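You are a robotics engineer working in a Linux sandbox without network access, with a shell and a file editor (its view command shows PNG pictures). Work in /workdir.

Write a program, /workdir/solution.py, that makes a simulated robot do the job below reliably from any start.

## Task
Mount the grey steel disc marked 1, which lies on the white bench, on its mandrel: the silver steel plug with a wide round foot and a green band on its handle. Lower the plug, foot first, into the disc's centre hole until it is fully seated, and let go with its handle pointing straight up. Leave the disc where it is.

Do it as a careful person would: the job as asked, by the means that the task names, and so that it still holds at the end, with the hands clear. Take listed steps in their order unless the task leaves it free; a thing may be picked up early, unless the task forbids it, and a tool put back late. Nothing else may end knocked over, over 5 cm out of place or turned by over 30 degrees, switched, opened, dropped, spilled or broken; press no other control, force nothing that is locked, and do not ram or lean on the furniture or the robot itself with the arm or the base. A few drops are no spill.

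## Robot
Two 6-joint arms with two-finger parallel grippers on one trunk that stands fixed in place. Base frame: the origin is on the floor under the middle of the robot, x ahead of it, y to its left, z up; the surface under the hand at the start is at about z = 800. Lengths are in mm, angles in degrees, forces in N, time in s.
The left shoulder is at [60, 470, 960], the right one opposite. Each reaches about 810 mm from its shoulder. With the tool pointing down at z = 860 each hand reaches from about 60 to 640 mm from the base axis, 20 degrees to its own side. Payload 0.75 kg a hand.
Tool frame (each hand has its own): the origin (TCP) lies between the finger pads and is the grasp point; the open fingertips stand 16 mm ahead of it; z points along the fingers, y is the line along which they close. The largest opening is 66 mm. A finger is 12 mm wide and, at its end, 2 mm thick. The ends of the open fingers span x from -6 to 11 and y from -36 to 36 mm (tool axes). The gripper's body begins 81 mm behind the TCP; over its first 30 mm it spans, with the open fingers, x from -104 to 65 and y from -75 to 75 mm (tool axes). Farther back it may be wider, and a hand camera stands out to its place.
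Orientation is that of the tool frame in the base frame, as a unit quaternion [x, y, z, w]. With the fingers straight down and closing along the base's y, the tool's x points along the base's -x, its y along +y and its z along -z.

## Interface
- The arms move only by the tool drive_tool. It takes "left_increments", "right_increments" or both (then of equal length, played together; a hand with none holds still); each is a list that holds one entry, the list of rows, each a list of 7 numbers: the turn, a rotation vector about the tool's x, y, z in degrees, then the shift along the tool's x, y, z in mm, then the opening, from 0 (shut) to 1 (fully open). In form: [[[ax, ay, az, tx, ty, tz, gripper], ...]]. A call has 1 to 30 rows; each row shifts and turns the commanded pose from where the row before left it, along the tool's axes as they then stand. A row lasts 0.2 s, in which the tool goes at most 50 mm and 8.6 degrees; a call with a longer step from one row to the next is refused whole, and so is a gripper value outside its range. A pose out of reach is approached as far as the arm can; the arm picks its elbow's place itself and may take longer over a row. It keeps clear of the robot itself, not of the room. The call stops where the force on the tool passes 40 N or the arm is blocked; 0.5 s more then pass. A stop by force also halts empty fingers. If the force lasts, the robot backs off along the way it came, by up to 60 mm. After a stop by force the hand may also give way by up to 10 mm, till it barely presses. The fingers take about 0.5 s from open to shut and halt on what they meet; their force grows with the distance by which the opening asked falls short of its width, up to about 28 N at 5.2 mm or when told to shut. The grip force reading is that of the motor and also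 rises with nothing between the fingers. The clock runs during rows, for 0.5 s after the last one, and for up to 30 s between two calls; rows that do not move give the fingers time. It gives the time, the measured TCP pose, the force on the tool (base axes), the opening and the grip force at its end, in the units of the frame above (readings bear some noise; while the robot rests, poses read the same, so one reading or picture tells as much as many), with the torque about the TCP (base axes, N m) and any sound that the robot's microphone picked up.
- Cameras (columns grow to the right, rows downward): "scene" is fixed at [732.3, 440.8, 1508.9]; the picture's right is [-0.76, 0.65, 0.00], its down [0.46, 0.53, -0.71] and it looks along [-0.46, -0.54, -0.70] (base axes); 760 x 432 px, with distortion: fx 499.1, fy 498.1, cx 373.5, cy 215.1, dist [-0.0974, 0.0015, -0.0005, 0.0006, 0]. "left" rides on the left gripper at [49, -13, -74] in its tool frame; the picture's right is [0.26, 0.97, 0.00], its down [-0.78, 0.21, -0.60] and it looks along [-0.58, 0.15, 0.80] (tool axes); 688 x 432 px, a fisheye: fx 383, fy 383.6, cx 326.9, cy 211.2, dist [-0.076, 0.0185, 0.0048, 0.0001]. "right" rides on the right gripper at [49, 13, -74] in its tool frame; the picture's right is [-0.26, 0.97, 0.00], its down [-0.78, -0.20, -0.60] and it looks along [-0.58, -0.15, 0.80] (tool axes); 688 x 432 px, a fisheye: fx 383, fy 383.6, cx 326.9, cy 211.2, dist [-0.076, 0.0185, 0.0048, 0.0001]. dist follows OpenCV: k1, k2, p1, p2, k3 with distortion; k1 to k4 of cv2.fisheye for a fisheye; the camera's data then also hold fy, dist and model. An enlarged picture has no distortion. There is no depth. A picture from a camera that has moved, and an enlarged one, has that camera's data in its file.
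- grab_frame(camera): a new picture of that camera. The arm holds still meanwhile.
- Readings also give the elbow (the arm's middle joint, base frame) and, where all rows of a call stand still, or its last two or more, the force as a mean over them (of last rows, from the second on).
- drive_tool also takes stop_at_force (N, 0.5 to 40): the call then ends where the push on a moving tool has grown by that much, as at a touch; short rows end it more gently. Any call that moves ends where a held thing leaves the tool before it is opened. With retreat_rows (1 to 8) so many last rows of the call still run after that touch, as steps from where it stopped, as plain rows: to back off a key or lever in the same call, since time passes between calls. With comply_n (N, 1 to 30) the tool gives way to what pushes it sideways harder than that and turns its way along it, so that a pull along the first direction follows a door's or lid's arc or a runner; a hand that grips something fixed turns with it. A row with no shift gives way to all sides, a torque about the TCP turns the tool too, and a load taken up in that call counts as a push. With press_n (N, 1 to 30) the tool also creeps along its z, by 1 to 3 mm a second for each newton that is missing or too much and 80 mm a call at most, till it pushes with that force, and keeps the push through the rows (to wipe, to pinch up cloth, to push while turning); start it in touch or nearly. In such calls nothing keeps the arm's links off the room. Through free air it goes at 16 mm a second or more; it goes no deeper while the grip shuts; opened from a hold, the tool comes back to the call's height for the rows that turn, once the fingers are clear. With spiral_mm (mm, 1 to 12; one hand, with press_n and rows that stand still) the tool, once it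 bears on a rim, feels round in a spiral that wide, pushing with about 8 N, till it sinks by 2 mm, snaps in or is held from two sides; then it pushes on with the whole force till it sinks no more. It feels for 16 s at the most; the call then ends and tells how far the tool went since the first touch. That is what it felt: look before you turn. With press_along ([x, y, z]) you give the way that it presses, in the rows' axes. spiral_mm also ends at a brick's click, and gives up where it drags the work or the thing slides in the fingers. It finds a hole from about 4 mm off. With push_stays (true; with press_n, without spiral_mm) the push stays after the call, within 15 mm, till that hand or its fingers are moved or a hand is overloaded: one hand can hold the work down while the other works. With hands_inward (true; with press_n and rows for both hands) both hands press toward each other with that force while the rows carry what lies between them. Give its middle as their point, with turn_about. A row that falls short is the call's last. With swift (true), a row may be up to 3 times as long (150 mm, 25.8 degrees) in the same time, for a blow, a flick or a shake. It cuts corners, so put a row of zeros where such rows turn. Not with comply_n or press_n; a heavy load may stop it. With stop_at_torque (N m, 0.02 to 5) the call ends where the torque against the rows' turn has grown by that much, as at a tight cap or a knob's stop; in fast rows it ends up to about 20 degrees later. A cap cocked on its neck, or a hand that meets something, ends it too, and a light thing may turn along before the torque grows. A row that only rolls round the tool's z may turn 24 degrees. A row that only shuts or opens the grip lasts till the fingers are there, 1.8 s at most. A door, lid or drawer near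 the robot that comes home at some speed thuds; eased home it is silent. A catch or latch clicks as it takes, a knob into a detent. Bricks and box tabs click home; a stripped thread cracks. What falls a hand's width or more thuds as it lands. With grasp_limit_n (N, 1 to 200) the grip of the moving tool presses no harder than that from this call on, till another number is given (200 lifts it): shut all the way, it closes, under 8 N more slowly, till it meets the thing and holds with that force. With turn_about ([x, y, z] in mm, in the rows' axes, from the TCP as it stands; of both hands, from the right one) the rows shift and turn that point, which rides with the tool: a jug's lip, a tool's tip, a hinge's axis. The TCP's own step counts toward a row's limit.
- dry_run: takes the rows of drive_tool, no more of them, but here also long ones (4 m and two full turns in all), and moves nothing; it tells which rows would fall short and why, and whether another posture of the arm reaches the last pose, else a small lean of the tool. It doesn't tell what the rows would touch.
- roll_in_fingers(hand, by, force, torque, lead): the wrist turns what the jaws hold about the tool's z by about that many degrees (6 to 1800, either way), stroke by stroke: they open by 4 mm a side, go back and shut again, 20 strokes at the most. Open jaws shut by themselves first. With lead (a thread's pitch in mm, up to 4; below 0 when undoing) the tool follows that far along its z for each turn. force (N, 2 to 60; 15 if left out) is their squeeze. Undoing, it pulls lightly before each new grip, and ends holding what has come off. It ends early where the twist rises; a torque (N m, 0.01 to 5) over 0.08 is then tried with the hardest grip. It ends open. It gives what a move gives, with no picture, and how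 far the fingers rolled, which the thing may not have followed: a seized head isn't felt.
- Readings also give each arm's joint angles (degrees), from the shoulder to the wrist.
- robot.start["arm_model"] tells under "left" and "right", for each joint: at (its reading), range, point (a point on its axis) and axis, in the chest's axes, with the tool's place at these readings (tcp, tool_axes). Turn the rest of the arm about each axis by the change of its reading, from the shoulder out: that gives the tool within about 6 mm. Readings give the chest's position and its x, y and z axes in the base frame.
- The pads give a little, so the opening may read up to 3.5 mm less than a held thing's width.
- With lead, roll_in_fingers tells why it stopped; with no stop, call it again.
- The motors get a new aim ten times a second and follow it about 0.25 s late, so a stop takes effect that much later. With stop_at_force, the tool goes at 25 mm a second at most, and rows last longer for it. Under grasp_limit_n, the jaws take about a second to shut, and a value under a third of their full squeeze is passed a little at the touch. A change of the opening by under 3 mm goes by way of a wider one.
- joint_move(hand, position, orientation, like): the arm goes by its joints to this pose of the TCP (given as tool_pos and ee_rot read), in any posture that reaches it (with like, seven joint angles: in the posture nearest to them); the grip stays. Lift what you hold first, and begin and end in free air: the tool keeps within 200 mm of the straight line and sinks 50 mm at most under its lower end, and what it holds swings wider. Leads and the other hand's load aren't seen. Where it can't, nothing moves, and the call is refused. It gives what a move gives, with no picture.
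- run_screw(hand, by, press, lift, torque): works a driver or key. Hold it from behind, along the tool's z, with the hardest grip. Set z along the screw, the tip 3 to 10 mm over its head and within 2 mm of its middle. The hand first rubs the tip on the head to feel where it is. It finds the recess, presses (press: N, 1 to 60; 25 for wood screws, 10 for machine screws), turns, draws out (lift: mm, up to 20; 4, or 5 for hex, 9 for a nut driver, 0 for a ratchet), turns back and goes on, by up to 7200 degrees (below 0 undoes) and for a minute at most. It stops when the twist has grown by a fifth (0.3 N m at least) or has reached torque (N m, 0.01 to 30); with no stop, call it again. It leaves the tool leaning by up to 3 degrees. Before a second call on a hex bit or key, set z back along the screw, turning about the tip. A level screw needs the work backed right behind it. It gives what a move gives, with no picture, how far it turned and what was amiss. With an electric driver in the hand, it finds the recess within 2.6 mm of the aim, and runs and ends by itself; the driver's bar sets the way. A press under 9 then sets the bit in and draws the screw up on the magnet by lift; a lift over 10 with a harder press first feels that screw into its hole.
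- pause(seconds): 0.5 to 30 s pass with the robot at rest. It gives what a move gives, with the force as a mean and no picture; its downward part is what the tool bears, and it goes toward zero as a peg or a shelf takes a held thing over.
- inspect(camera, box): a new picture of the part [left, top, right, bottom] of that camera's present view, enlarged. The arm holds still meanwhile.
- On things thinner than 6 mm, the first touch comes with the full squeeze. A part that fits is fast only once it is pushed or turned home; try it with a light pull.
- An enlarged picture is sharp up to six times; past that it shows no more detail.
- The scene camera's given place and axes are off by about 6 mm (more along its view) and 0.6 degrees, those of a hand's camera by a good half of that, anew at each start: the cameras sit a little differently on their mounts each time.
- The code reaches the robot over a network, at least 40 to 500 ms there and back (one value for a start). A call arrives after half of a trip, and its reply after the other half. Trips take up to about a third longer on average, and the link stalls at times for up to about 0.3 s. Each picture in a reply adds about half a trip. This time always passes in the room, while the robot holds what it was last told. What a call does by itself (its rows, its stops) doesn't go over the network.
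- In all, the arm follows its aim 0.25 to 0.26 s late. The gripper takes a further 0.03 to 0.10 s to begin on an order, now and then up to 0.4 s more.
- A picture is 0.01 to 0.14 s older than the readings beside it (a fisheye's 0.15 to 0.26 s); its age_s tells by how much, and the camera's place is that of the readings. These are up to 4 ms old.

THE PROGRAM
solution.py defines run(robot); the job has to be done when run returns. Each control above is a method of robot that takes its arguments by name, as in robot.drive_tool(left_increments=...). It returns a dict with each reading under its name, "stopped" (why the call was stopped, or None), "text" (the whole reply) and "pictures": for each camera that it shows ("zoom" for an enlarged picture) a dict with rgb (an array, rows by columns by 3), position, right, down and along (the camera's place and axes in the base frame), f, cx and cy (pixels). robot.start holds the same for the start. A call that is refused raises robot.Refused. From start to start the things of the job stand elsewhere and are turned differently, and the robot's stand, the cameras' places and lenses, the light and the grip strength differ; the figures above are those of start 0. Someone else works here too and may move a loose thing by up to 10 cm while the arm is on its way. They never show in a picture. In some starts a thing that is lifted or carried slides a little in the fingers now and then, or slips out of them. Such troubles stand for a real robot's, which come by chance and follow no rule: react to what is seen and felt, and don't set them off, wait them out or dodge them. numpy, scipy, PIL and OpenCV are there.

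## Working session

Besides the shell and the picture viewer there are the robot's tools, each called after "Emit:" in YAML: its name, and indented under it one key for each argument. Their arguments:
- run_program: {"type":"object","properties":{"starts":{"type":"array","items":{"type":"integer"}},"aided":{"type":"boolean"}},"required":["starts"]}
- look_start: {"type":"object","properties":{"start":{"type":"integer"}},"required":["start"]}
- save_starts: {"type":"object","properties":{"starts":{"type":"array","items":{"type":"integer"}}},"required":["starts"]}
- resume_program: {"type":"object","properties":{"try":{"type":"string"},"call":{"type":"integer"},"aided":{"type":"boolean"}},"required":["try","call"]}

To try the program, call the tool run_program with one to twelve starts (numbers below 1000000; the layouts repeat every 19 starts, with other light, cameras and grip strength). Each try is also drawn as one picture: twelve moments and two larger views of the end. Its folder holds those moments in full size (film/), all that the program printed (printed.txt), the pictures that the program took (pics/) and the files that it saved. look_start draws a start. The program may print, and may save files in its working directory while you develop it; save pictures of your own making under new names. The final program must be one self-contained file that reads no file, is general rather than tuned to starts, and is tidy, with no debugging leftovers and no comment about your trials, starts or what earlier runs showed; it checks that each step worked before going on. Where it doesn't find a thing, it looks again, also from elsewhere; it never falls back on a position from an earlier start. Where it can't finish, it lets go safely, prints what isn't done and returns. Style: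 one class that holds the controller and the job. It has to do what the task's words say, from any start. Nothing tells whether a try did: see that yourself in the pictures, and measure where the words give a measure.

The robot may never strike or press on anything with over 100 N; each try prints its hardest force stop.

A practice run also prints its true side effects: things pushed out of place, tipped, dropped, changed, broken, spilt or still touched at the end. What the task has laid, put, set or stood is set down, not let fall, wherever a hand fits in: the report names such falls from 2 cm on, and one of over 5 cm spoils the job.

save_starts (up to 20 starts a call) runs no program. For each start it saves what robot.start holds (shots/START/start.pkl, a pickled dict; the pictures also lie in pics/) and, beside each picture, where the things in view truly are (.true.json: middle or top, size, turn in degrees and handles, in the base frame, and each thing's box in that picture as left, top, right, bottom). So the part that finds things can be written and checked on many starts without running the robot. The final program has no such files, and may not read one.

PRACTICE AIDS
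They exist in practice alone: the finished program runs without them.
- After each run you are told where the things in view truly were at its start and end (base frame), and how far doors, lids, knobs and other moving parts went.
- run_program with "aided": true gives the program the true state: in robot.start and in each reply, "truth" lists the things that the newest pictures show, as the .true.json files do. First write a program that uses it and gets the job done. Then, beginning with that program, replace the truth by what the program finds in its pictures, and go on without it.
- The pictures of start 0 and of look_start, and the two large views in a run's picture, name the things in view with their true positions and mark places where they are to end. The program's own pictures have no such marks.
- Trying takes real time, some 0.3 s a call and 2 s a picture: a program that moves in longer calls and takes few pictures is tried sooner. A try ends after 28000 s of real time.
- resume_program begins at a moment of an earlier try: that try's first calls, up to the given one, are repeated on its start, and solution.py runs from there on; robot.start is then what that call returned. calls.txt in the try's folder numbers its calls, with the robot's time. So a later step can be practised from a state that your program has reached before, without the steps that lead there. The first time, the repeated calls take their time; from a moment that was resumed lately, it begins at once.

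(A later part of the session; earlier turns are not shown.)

```bash
cd /workdir; grep -v '^ ' runs/010_start2/printed.txt | cut -c1-220
```

```text
t: 0.9
left_tool_pos: [309.5, 173.2, 1065.3]
left_ee_rot: [0.0, 1.0, 0.006, -0.004]
left_ft_force: [0.9, -0.1, 4.8]
left_wrist_torque: [0.04, 0.07, 0.01]
left_width: 66.0
left_finger_force: 0.1
left_joint angles: [50.0, 6.1, 0.0, 81.4, -0.1, 93.4, 49.9]
left_elbow: [120.3, 400.0, 1252.3]
right_tool_pos: [284.1, -60.6, 1093.8]
right_ee_rot: [-0.002, 1.0, -0.004, -0.004]
right_ft_force: [2.4, 4.2, 4.7]
right_wrist_torque: [-0.37, 0.16, -0.01]
right_width: 66.0
right_finger_force: 0.0
right_joint angles: [61.2, 25.2, 0.0, 47.9, 0.1, 107.5, 61.1]
right_elbow: [145.8, -311.1, 1206.9]
chest position: [0.1, 0.1, 960.0]
chest axes: [[1.0, 0.0, 0.0], [0.0, 1.0, 0.0], [0.0, 0.0, 1.0]]
sync 0.9 q [50.01  6.08 81.44 -0.06 93.34 49.96] lead [ 0.04 -0.14  0.01 -0.01 -0.03  0.04] [0.9, -0.1, 4.8] [309.5, 173.2, 1065.3]
lever [-0.0, -0.395, -0.333, 0.0, -0.082, -0.0]
[ 1. -1. -1.  1.  1.  0.] 8.7 q [ 26.53  -1.67 121.60   2.54  34.41  -0.53] lead [ 0.07 -1.71 -0.95 -0.25  0.18  0.24] [-0.3, -0.4, -9.0] [413.4, 288.1, 932.1]
[-1.  1.  1. -1. -1.  0.] 10.6 q [ 25.31   0.78 122.84  -0.11  32.40   0.55] lead [-0.22 -0.16 -0.19  0.41  0.18 -0.84] [1.6, -0.9, 5.2] [417.0, 301.5, 910.7]
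[-1. -1. -1. -1. -1.  0.] 12.5 q [ 23.59  -1.67 121.59  -1.37  30.39  -0.56] lead [ 0.00 -1.71 -0.94 -0.33  0.19  0.27] [2.3, -2.7, -5.8] [436.6, 308.3, 938.6]
[1. 1. 1. 1. 1. 0.] 14.4 q [ 24.91   0.83 122.42   0.30  32.86   0.21] lead [ 0.19 -0.22  0.23 -0.01 -0.27 -0.50] [0.9, 0.8, 4.0] [418.8, 302.9, 912.1]
lever [-0.0, -0.518, -0.363, 0.0, -0.085, -0.0]
[ 1. -1. -1.  1.  1.  0.] 22.5 q [33.03 17.57 91.13  2.30 45.59 -0.43] lead [ 0.23 -2.36 -0.72 -0.26 -0.24 -0.03] [1.2, 0.4, -8.4] [491.5, 182.8, 952.1]
[-1.  1.  1. -1. -1.  0.] 24.5 q [31.78 19.43 92.46  0.27 43.52 -0.76] lead [-0.01 -0.22 -0.06 -0.23 -0.16  0.30] [2.6, -1.9, 5.1] [499.7, 197.0, 929.7]
[-1. -1. -1. -1. -1.  0.] 26.4 q [30.31 17.60 91.07 -1.99 41.59 -0.17] lead [-0.05 -2.39 -0.66  0.03 -0.24 -0.29] [3.8, -1.6, -5.9] [520.7, 206.1, 958.7]
[1. 1. 1. 1. 1. 0.] 28.3 q [31.61 19.53 92.36 -0.02 43.46 -0.13] lead [ 0.15 -0.31  0.05  0.06 -0.11 -0.33] [4.4, -1.9, 6.3] [501.4, 198.5, 929.6]
AMP 0
j4+0.15 29.4 q [31.62 19.57 92.55  0.09 43.45 -0.30] lead [ 0.14 -0.36 -0.14 -0.05  0.06 -0.16] [4.7, -3.5, 5.9] [500.4, 198.7, 928.0]
j4+0.15 30.6 q [31.63 19.59 92.62  0.09 43.36 -0.29] lead [ 0.13 -0.38 -0.21 -0.05  0.30 -0.17] [4.4, -2.0, 4.9] [500.3, 198.7, 927.5]
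j4+0.15 31.7 q [31.64 19.60 92.66  0.24 43.90 -0.70] lead [ 0.12 -0.39 -0.25 -0.20 -0.09  0.25] [-4.9, 2.8, 1.5] [498.4, 199.3, 926.4]
j4+0.15 32.8 q [31.66 19.59 92.72  0.24 43.85 -0.69] lead [ 0.11 -0.38 -0.32 -0.20  0.11  0.23] [0.4, 0.4, 3.7] [498.2, 199.3, 926.2]
j4+0.15 33.9 q [31.64 19.63 92.68  0.29 43.95 -0.73] lead [ 0.12 -0.42 -0.28 -0.25  0.15  0.28] [0.9, -0.8, 2.9] [498.1, 199.4, 925.9]
j4+0.15 35.0 q [31.67 19.59 92.79  0.27 43.89 -0.70] lead [ 0.10 -0.38 -0.39 -0.23  0.37  0.24] [2.5, -2.4, 4.2] [497.7, 199.4, 925.7]
j4+0.15 36.1 q [31.66 19.60 92.82  0.31 43.98 -0.69] lead [ 0.10 -0.39 -0.42 -0.27  0.43  0.24] [-0.3, 0.5, 1.6] [497.3, 199.6, 925.3]
j4+0.15 37.3 q [31.60 19.63 92.96  0.46 44.03 -0.95] lead [ 0.16 -0.42 -0.55 -0.42  0.52  0.49] [-0.2, 1.4, 1.4] [496.6, 200.2, 924.1]
j4-0.15 38.5 q [31.66 19.61 93.03  0.17 44.25 -0.61] lead [ 0.10 -0.40 -0.63 -0.13  0.16  0.15] [-4.0, 3.3, 1.4] [495.8, 200.9, 923.5]
j4-0.15 39.6 q [31.70 19.64 93.00  0.03 44.29 -0.60] lead [ 0.06 -0.43 -0.60  0.01 -0.03  0.14] [-1.8, 1.9, 2.4] [495.8, 200.9, 923.4]
j4-0.15 40.7 q [31.71 19.65 92.99  0.02 44.29 -0.58] lead [ 0.05 -0.43 -0.58  0.02 -0.19  0.13] [-7.5, 5.6, 1.4] [495.8, 200.8, 923.4]
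j4-0.15 41.8 q [31.73 19.68 92.94  0.01 44.31 -0.56] lead [ 0.03 -0.47 -0.53  0.03 -0.36  0.11] [-7.2, 5.4, 1.6] [495.9, 200.6, 923.4]
j4-0.15 42.9 q [31.78 19.76 92.75 -0.30 44.10 -0.37] lead [-0.02 -0.55 -0.35  0.33 -0.29 -0.09] [-4.4, 3.7, 1.3] [497.4, 200.0, 924.1]
j4-0.15 44.0 q [31.79 19.77 92.74 -0.30 44.10 -0.35] lead [-0.03 -0.56 -0.33  0.34 -0.45 -0.10] [-4.7, 3.2, 1.6] [497.4, 199.9, 924.1]
j4-0.15 45.2 q [31.79 19.77 92.80  0.04 43.72 -0.44] lead [-0.03 -0.56 -0.40 -0.00 -0.22 -0.02] [-1.3, 0.5, 2.5] [497.7, 198.7, 924.2]
j4-0.15 46.3 q [31.80 19.78 92.79  0.04 43.72 -0.42] lead [-0.04 -0.57 -0.38  0.00 -0.37 -0.03] [-4.1, 1.3, 1.2] [497.7, 198.6, 924.2]
j2-0.15 47.4 q [31.76 19.75 92.88  0.21 43.53 -0.68] lead [-0.00 -0.54 -0.63 -0.17 -0.18  0.22] [-10.4, 6.6, -1.0] [497.8, 198.5, 924.2]
j2-0.15 48.6 q [31.79 19.79 92.74  0.12 43.40 -0.63] lead [-0.02 -0.58 -0.63 -0.08 -0.04  0.18] [-7.9, 4.2, 0.7] [498.8, 197.9, 924.9]
j2-0.15 49.7 q [31.80 19.77 92.77  0.07 43.28 -0.59] lead [-0.03 -0.56 -0.81 -0.03  0.07  0.14] [-13.3, 8.4, -2.2] [499.0, 197.8, 925.1]
j2-0.15 50.8 q [31.86 19.81 92.37 -0.17 43.56 -0.39] lead [-0.10 -0.60 -0.56  0.21 -0.21 -0.06] [-14.2, 9.6, -3.0] [500.0, 197.2, 926.8]
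j2-0.15 52.0 q [31.84 19.81 92.16 -0.16 43.77 -0.42] lead [-0.08 -0.60 -0.51  0.20 -0.41 -0.04] [-14.8, 9.2, -2.5] [500.4, 197.1, 927.8]
j2-0.15 53.1 q [31.71 19.87 92.00  0.24 43.91 -0.66] lead [ 0.05 -0.66 -0.49 -0.20 -0.56  0.21] [-9.8, 6.7, -0.8] [500.8, 197.1, 928.1]
j2-0.15 54.2 q [31.72 19.90 91.85 -0.04 43.96 -0.23] lead [ 0.04 -0.69 -0.50  0.08 -0.61 -0.22] [-12.2, 7.9, -1.7] [501.6, 197.3, 928.7]
j2+0.15 55.3 q [31.68 19.87 91.89  0.10 43.80 -0.39] lead [ 0.08 -0.66 -0.38 -0.06 -0.45 -0.07] [-12.1, 8.1, -1.3] [501.9, 197.1, 929.0]
j2+0.15 56.4 q [31.75 19.87 91.89 -0.07 43.47 -0.22] lead [ 0.01 -0.66 -0.23  0.11 -0.11 -0.23] [3.5, -0.5, 3.0] [502.7, 196.4, 929.4]
j2+0.15 57.5 q [31.70 19.92 91.82  0.11 43.45 -0.38] lead [ 0.06 -0.71 -0.01 -0.07 -0.10 -0.08] [3.8, -2.7, 4.3] [503.0, 196.2, 929.4]
j2+0.15 58.6 q [31.77 19.89 92.02 -0.04 43.43 -0.23] lead [-0.00 -0.68 -0.06  0.08 -0.08 -0.23] [-2.0, 1.3, 0.5] [502.1, 196.5, 928.5]
j2+0.15 59.7 q [31.78 19.88 92.09 -0.05 43.36 -0.21] lead [-0.02 -0.67  0.01  0.09 -0.01 -0.25] [1.8, -2.2, 3.2] [501.9, 196.5, 928.2]
j2+0.15 60.9 q [31.74 19.91 92.36  0.07 43.29 -0.32] lead [ 0.03 -0.70 -0.10 -0.03  0.07 -0.14] [6.7, -4.9, 4.8] [501.0, 197.2, 926.4]
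j2+0.15 62.0 q [31.78 19.90 92.70 -0.03 43.22 -0.18] lead [-0.02 -0.69 -0.30  0.07  0.13 -0.27] [-0.7, 1.4, 0.3] [499.6, 197.9, 924.4]
AMP 1.6
j4+0.15 63.1 q [31.78 19.93 92.59 -0.05 43.77 -0.03] lead [-0.01 -0.72 -0.19  0.09 -0.27 -0.43] [-4.0, 2.3, -0.6] [498.6, 198.6, 924.0]
j4+0.15 64.2 q [31.75 19.91 92.67  0.03 43.73 -0.33] lead [ 0.01 -0.69 -0.27  0.01 -0.08 -0.13] [3.3, -1.9, 2.5] [498.4, 198.8, 923.8]
j4+0.15 65.3 q [31.76 19.90 92.73 -0.06 43.70 -0.53] lead [ 0.00 -0.69 -0.33  0.10  0.11  0.07] [6.9, -4.8, 2.8] [498.3, 199.0, 923.5]
j4+0.15 66.5 q [31.72 19.97 92.62  0.32 43.92 -0.64] lead [ 0.05 -0.76 -0.21 -0.28  0.04  0.19] [6.7, -3.9, 3.5] [497.9, 198.6, 923.3]
j4+0.15 67.6 q [31.73 19.97 92.70 -0.13 44.25  0.00] lead [ 0.03 -0.76 -0.30  0.17 -0.14 -0.46] [-3.0, 2.4, -0.3] [497.1, 200.2, 922.3]
j4+0.15 68.7 q [31.74 19.95 92.75 -0.14 44.24  0.05] lead [ 0.02 -0.74 -0.35  0.18  0.01 -0.50] [1.3, -0.3, 1.6] [496.9, 200.3, 922.2]
j4+0.15 69.8 q [31.75 19.93 92.76 -0.09 44.34 -0.00] lead [ 0.01 -0.72 -0.35  0.13  0.06 -0.46] [1.2, -1.2, 0.7] [496.5, 200.3, 922.2]
j4+0.15 70.9 q [31.79 19.97 92.70 -0.26 44.52  0.28] lead [-0.03 -0.76 -0.29  0.30  0.03 -0.74] [1.1, -0.1, 1.6] [496.3, 200.5, 922.0]
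j4-0.15 72.0 q [31.73 19.97 92.69 -0.03 44.60  0.09] lead [ 0.03 -0.76 -0.28  0.07 -0.20 -0.54] [-5.0, 3.3, -0.9] [496.1, 200.6, 921.9]
j4-0.15 73.1 q [31.74 19.95 92.74 -0.13 44.35  0.16] lead [ 0.02 -0.74 -0.34  0.17 -0.10 -0.62] [-4.8, 3.8, -0.4] [496.6, 200.4, 922.1]
j4-0.15 74.2 q [31.81 19.98 92.69 -0.29 44.30  0.06] lead [-0.05 -0.77 -0.28  0.33 -0.19 -0.52] [-6.6, 4.2, -1.6] [496.9, 200.0, 922.3]
j4-0.15 75.3 q [31.83 19.97 92.75 -0.09 43.84 -0.18] lead [-0.07 -0.76 -0.34  0.13  0.11 -0.28] [4.4, -3.2, 3.0] [497.5, 198.8, 922.6]
j4-0.15 76.5 q [31.81 19.99 92.72 -0.15 44.00 -0.28] lead [-0.05 -0.78 -0.31  0.19 -0.19 -0.18] [-6.5, 4.0, -1.0] [497.4, 199.3, 922.4]
j4-0.15 77.6 q [31.84 19.98 92.79 -0.06 43.42 -0.22] lead [-0.07 -0.77 -0.38  0.10  0.24 -0.23] [4.6, -3.0, 3.6] [498.4, 198.1, 922.9]
j4-0.15 78.7 q [31.79 20.00 92.78 -0.20 43.46 -0.16] lead [-0.03 -0.78 -0.38  0.24  0.05 -0.30] [0.4, -0.8, 0.4] [498.7, 198.8, 922.7]
j4-0.15 79.8 q [31.80 19.95 92.80  0.29 43.59 -0.20] lead [-0.04 -0.74 -0.40 -0.25 -0.24 -0.25] [-7.3, 4.6, -2.4] [497.6, 198.0, 922.8]
j2-0.15 80.9 q [31.75 20.03 92.68  0.15 43.57 -0.29] lead [ 0.01 -0.82 -0.42 -0.11 -0.22 -0.17] [-1.5, 1.5, 0.2] [498.6, 198.3, 922.9]
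j2-0.15 82.0 q [31.80 20.04 92.65 -0.04 43.49 -0.27] lead [-0.04 -0.83 -0.55  0.08 -0.14 -0.19] [-3.8, 1.9, 0.8] [498.9, 198.1, 923.1]
j2-0.15 83.2 q [31.78 20.02 92.55 -0.06 43.60 -0.17] lead [-0.02 -0.81 -0.59  0.10 -0.25 -0.29] [-7.6, 3.8, -1.4] [499.2, 198.2, 923.7]
j2-0.15 84.6 q [31.78 20.01 92.57  0.08 43.36 -0.47] lead [-0.02 -0.80 -0.77 -0.04 -0.00  0.02] [-3.1, 2.5, -1.0] [499.6, 197.6, 924.0]
j2-0.15 85.7 q [31.81 20.02 92.52 -0.02 43.29 -0.28] lead [-0.05 -0.81 -0.86  0.06  0.06 -0.18] [-10.7, 6.0, -4.0] [500.0, 197.3, 924.4]
j2-0.15 86.8 q [31.75 20.04 92.21  0.09 43.43 -0.28] lead [ 0.01 -0.83 -0.70 -0.06 -0.08 -0.17] [-9.9, 5.5, -3.4] [501.1, 196.9, 925.9]
j2-0.15 87.9 q [31.80 20.04 92.09 -0.17 43.47  0.03] lead [-0.04 -0.83 -0.74  0.21 -0.11 -0.49] [-11.9, 6.7, -3.4] [501.6, 196.8, 926.6]
j2+0.15 89.0 q [31.76 20.04 92.04  0.05 43.50 -0.25] lead [ 0.00 -0.83 -0.53 -0.01 -0.14 -0.21] [-2.9, 1.6, 0.5] [501.7, 196.6, 926.9]
j2+0.15 90.2 q [31.78 20.04 92.07 -0.04 43.33 -0.10] lead [-0.02 -0.82 -0.41  0.08  0.02 -0.36] [-6.1, 4.5, 0.1] [502.0, 196.4, 927.0]
j2+0.15 91.3 q [31.78 20.08 91.91 -0.16 43.61 -0.00] lead [-0.02 -0.87 -0.10  0.20 -0.26 -0.46] [1.1, -0.9, 1.1] [502.1, 196.7, 927.2]
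j2+0.15 92.4 q [31.80 20.06 91.97 -0.09 43.56 -0.28] lead [-0.03 -0.85 -0.01  0.13 -0.21 -0.18] [7.1, -4.3, 3.7] [501.8, 196.5, 927.1]
j2+0.15 93.5 q [31.76 20.07 92.17  0.10 43.28  0.06] lead [ 0.00 -0.86 -0.07 -0.06  0.07 -0.51] [6.6, -3.8, 4.3] [501.6, 196.5, 926.1]
j2+0.15 94.6 q [31.80 20.00 92.52 -0.17 43.07  0.03] lead [-0.04 -0.79 -0.27  0.21  0.28 -0.49] [6.5, -5.7, 4.0] [500.8, 197.3, 924.8]
j2+0.15 95.7 q [31.72 20.06 92.73  0.08 43.15 -0.41] lead [ 0.04 -0.85 -0.33 -0.04  0.21 -0.04] [7.7, -6.0, 3.8] [499.7, 198.1, 922.9]
AMP 3.2
j4+0.15 96.8 q [31.76 20.10 92.68  0.30 43.47 -0.37] lead [ 0.01 -0.89 -0.27 -0.26  0.04 -0.09] [-3.0, -0.2, -1.1] [498.6, 197.8, 922.4]
j4+0.15 98.0 q [31.75 20.06 92.77 -0.12 43.62 -0.13] lead [ 0.01 -0.85 -0.36  0.16  0.03 -0.32] [3.2, -2.0, 1.6] [498.4, 199.2, 922.0]
j4+0.15 99.1 q [31.76 20.04 92.85  0.15 43.75 -0.39] lead [ 0.00 -0.83 -0.44 -0.11  0.05 -0.07] [-1.3, 0.3, 1.0] [497.3, 199.0, 921.5]
j4+0.15 100.2 q [31.78 20.08 92.74 -0.07 43.96  0.13] lead [-0.01 -0.87 -0.33  0.11 -0.00 -0.58] [-3.5, 3.0, -1.2] [497.4, 199.4, 921.5]
j4+0.15 101.3 q [31.78 20.12 92.64 -0.23 44.43  0.15] lead [-0.02 -0.91 -0.23  0.27 -0.33 -0.60] [-3.8, 3.1, -0.3] [496.7, 200.2, 921.1]
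j4+0.15 102.5 q [31.78 20.10 92.72 -0.00 44.46 -0.10] lead [-0.02 -0.89 -0.31  0.04 -0.21 -0.35] [-6.9, 3.4, -0.9] [496.0, 200.0, 920.8]
j4+0.15 103.6 q [31.76 20.11 92.74 -0.11 44.20  0.06] lead [-0.00 -0.90 -0.34  0.15  0.20 -0.51] [1.3, -1.3, 1.8] [496.8, 200.0, 920.9]
j4+0.15 104.7 q [31.82 20.06 92.78 -0.40 44.39  0.28] lead [-0.06 -0.85 -0.37  0.44  0.16 -0.73] [1.7, -1.4, -0.3] [496.3, 200.6, 920.9]
j4-0.15 105.8 q [31.77 20.06 92.77 -0.21 44.46  0.23] lead [-0.00 -0.85 -0.37  0.25 -0.06 -0.68] [-4.1, 2.9, -0.4] [496.1, 200.7, 920.8]
j4-0.15 107.0 q [31.78 20.08 92.74 -0.06 44.12 -0.32] lead [-0.02 -0.87 -0.33  0.10  0.13 -0.13] [8.0, -4.2, 4.1] [496.9, 199.6, 921.3]
j4-0.15 108.1 q [31.75 20.09 92.78  0.17 44.25 -0.37] lead [ 0.01 -0.88 -0.37 -0.13 -0.15 -0.09] [-2.2, 1.2, -2.4] [496.2, 199.7, 920.8]
j4-0.15 109.2 q [31.83 20.05 92.78 -0.15 44.09 -0.00] lead [-0.07 -0.84 -0.38  0.19 -0.14 -0.46] [5.5, -3.1, 2.5] [496.7, 199.5, 921.3]
j4-0.15 110.4 q [31.75 20.09 92.82  0.07 43.50 -0.36] lead [ 0.02 -0.88 -0.42 -0.03  0.30 -0.10] [3.2, -3.1, 0.9] [498.2, 198.8, 921.5]
j4-0.15 111.5 q [31.77 20.16 92.69 -0.05 43.84 -0.12] lead [-0.01 -0.94 -0.29  0.09 -0.18 -0.34] [-4.8, 2.9, -1.4] [497.9, 199.1, 921.3]
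j4-0.15 112.7 q [31.75 20.10 92.76 -0.12 43.33  0.09] lead [ 0.01 -0.89 -0.35  0.16  0.18 -0.55] [3.7, -2.2, 2.3] [499.2, 198.7, 922.1]
j4-0.15 114.0 q [31.72 20.09 92.76 -0.30 43.64  0.09] lead [ 0.04 -0.88 -0.36  0.34 -0.28 -0.55] [1.2, -0.5, 1.3] [498.7, 199.8, 921.7]
j2-0.15 115.2 q [31.75 20.17 92.68 -0.01 43.46 -0.20] lead [ 0.01 -0.96 -0.43  0.05 -0.11 -0.26] [3.6, -2.6, 0.4] [499.0, 198.5, 921.8]
j2-0.15 116.3 q [31.74 20.11 92.80 -0.08 43.28 -0.04] lead [ 0.02 -0.90 -0.70  0.12  0.07 -0.41] [-1.7, 0.5, -0.4] [499.1, 198.7, 921.8]
j2-0.15 117.4 q [31.78 20.14 92.69 -0.18 43.37  0.30] lead [-0.01 -0.93 -0.73  0.21 -0.02 -0.76] [-7.8, 4.9, -3.2] [499.3, 198.5, 922.1]
j2-0.15 118.5 q [31.82 20.11 92.65  0.03 43.28 -0.18] lead [-0.05 -0.90 -0.84  0.01  0.07 -0.27] [-9.2, 5.9, -3.2] [499.3, 197.5, 922.8]
j2-0.15 119.6 q [31.74 20.11 92.33 -0.05 43.37 -0.10] lead [ 0.02 -0.90 -0.67  0.09 -0.02 -0.36] [-11.8, 7.9, -3.2] [500.9, 197.5, 924.6]
j2-0.15 120.8 q [31.75 20.12 92.24 -0.09 43.34 -0.07] lead [ 0.02 -0.91 -0.74  0.13  0.01 -0.39] [-9.3, 5.2, -4.4] [501.4, 197.3, 925.1]
j2-0.15 122.0 q [31.81 20.16 91.93 -0.18 43.51  0.05] lead [-0.05 -0.95 -0.57  0.22 -0.16 -0.50] [-7.5, 4.5, -2.1] [502.1, 196.4, 926.5]
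j2+0.15 123.3 q [31.77 20.08 92.03 -0.16 43.12  0.11] lead [-0.01 -0.87 -0.53  0.20  0.23 -0.57] [-0.8, 1.4, 0.7] [502.9, 196.3, 927.1]
j2+0.15 124.4 q [31.78 20.13 91.94 -0.20 43.42  0.02] lead [-0.01 -0.92 -0.29  0.24 -0.06 -0.48] [2.7, -1.4, 1.5] [502.5, 196.6, 926.8]
j2+0.15 125.5 q [31.80 20.14 91.99 -0.25 43.36  0.19] lead [-0.04 -0.93 -0.18  0.29 -0.00 -0.65] [8.3, -5.2, 4.4] [502.4, 196.5, 926.5]
j2+0.15 126.7 q [31.81 20.18 91.97  0.01 43.43 -0.18] lead [-0.05 -0.97 -0.01  0.02 -0.08 -0.28] [6.6, -4.2, 2.7] [501.9, 196.0, 926.2]
j2+0.15 128.0 q [31.85 20.14 92.12 -0.45 43.41  0.01] lead [-0.09 -0.93 -0.01  0.48 -0.06 -0.47] [6.4, -2.9, 4.0] [501.7, 197.0, 925.6]
j2+0.15 129.2 q [31.85 20.14 92.24 -0.36 43.51 -0.04] lead [-0.09 -0.93  0.02  0.40 -0.15 -0.42] [6.4, -4.6, 4.6] [500.8, 197.3, 924.7]
j2+0.15 130.3 q [31.83 20.16 92.52 -0.13 43.39 -0.08] lead [-0.06 -0.95 -0.11  0.17 -0.04 -0.38] [1.8, -1.5, 1.1] [499.7, 197.6, 923.0]
t: 131.2
left_tool_pos: [499.4, 198.0, 920.6]
left_ee_rot: [0.269, 0.941, -0.055, 0.198]
left_ft_force: [-1.2, 1.4, 2.4]
left_wrist_torque: [-0.2, -0.25, 0.04]
left_width: 66.0
left_finger_force: 0.0
left_joint angles: [31.8, 20.3, 0.0, 92.6, -0.2, 43.3, -0.1]
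left_elbow: [194.9, 387.4, 1220.1]
right_tool_pos: [296.1, -394.8, 1074.9]
right_ee_rot: [-0.157, 0.987, 0.009, 0.017]
right_ft_force: [0.2, 0.7, -0.5]
right_wrist_torque: [0.02, -0.02, -0.02]
right_width: 66.0
right_finger_force: 0.1
right_joint angles: [17.1, -22.3, 0.0, 109.6, 0.7, 90.8, -1.1]
right_elbow: [5.3, -486.2, 1259.9]
chest position: [0.1, 0.1, 960.0]
chest axes: [[1.0, 0.0, 0.0], [0.0, 1.0, 0.0], [0.0, 0.0, 1.0]]
sync 131.2 q [31.83 20.37 92.59 -0.21 43.37 -0.00] lead [-0.00 -0.22 -0.08  0.08  0.02 -0.08] [-1.2, 1.4, 2.4] [499.4, 198.0, 920.6]
```

```bash
cd /workdir; ls runs/009_start2/film runs/007_start1/film; tail -5 runs/009_start2/calls.txt | cut -c1-300; python3 - <<'E'
import pickle
for r in ('007_start1','009_start2','003_start1'):
    st,log=pickle.load(open(f'runs/{r}/log.pkl','rb'))[:2]
    for n,k,rep,prev in log:
        if rep.get('stopped') and 'left the' in rep['stopped']:
            print(r,len(k['left_increments'][0]),prev['left_tool_pos']); print(rep['text']); print([t for t in rep.get('truth',[]) if 'plug' in t['name']])
E
```

```text
runs/007_start1/film:
00_0s.png
01_0s.png
02_0s.png
03_1s.png
04_1s.png
05_8s.png
06_8s.png
07_14s.png
08_14s.png
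09_20s.png
10_20s.png
11_25s.png

runs/009_start2/film:
00_0s.png
01_0s.png
02_1s.png
03_9s.png
04_15s.png
05_20s.png
06_27s.png
07_33s.png
08_40s.png
09_45s.png
10_51s.png
11_55s.png
27 47.5 s drive_tool
28 47.7 s inspect
29 50.8 s drive_tool
30 52.7 s drive_tool
31 55.0 s drive_tool
007_start1 21 [406.6, 37.6, 900.9]
t: 24.6
left_tool_pos: [458.8, 276.8, 911.1]
left_ee_rot: [0.212, 0.955, -0.066, 0.197]
left_ft_force: [-6.6, 3.9, -1.2]
left_wrist_torque: [-0.12, -0.06, 0.03]
left_width: 0.0
left_finger_force: 22.7
left_joint angles: [24.7, 8.8, 0.0, 112.1, 4.3, 35.4, -3.4]
left_elbow: [155.1, 426.0, 1245.5]
right_tool_pos: [291.9, -394.2, 1072.9]
right_ee_rot: [-0.159, 0.987, 0.011, 0.004]
right_ft_force: [2.2, -1.1, 2.6]
right_wrist_torque: [0.06, 0.09, 0.02]
right_width: 65.9
right_finger_force: 0.0
right_joint angles: [17.1, -22.2, 0.0, 109.9, 1.2, 91.7, -1.2]
right_elbow: [2.5, -486.8, 1260.6]
left joints allow a turn about the tool's z of: [170.0, -180.0]
chest position: [-0.1, -0.1, 960.1]
chest axes: [[1.0, 0.0, 0.0], [0.0, 1.0, 0.0], [0.0, 0.0, 1.0]]
stopped in row 19 (left hand): the held thing left the tool; the commanded pose is now the measured one
[{'name': 'bore plug', 'centre': [621.0, 147.0, 821.0], 'size': [54.0, 54.0, 115.0], 'yaw': 55.0, 'tilt': 99, 'foot_top_z': [783.0, 859.0]}]
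009_start2 6 [389.5, 82.8, 919.7]
t: 55.0
left_tool_pos: [402.9, 90.9, 911.6]
left_ee_rot: [0.389, 0.892, -0.079, 0.217]
left_ft_force: [2.6, -3.0, 2.8]
left_wrist_torque: [0.07, 0.17, 0.04]
left_width: 0.2
left_finger_force: 16.2
left_joint angles: [48.8, 18.9, 0.0, 97.7, -3.8, 37.0, 4.1]
left_elbow: [159.5, 356.1, 1225.4]
right_tool_pos: [296.6, -394.2, 1074.5]
right_ee_rot: [-0.159, 0.987, 0.008, 0.015]
right_ft_force: [2.5, -0.1, 3.3]
right_wrist_torque: [-0.09, 0.41, -0.01]
right_width: 66.0
right_finger_force: 0.1
right_joint angles: [17.2, -22.0, 0.0, 109.5, 0.6, 90.8, -1.2]
right_elbow: [7.4, -485.3, 1259.5]
left joints allow a turn about the tool's z of: [180.0, -170.0]
chest position: [0.1, 0.1, 960.0]
chest axes: [[1.0, 0.0, 0.0], [0.0, 1.0, 0.0], [0.0, 0.0, 1.0]]
stopped in row 6 (left hand): the held thing left the tool; the commanded pose is now the measured one
[{'name': 'bore plug', 'centre': [395.0, 75.0, 860.0], 'size': [54.0, 54.0, 115.0], 'yaw': -122.0, 'tilt': 7, 'foot_top_z': [799.0, 922.0]}]
003_start1 16 [406.7, 35.3, 919.6]
t: 32.4
left_tool_pos: [401.9, 207.0, 957.9]
left_ee_rot: [0.297, 0.934, -0.061, 0.191]
left_ft_force: [-11.7, 8.8, -4.0]
left_wrist_torque: [-0.16, -0.38, -0.01]
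left_width: 0.0
left_finger_force: 19.4
left_joint angles: [38.1, 3.2, 0.0, 109.4, -1.5, 44.4, 3.6]
left_elbow: [122.2, 422.2, 1253.6]
right_tool_pos: [293.3, -355.5, 1083.5]
right_ee_rot: [-0.228, 0.974, 0.009, 0.006]
right_ft_force: [0.1, -2.5, -2.9]
right_wrist_torque: [0.18, -0.2, 0.0]
right_width: 65.9
right_finger_force: 0.2
right_joint angles: [25.4, -19.1, 0.0, 105.3, 1.0, 93.1, -1.0]
right_elbow: [23.0, -490.8, 1259.9]
left joints allow a turn about the tool's z of: [180.0, -170.0]
chest position: [-0.1, -0.1, 960.1]
chest axes: [[1.0, 0.0001, 0.0], [-0.0001, 1.0, 0.0], [0.0, 0.0, 1.0]]
stopped in row 11 (left hand): the held thing left the tool; the commanded pose is now the measured one
[{'name': 'bore plug', 'centre': [401.0, 124.0, 857.0], 'size': [54.0, 54.0, 115.0], 'yaw': -145.0, 'tilt': 0, 'foot_top_z': [800.0, 915.0]}]
```

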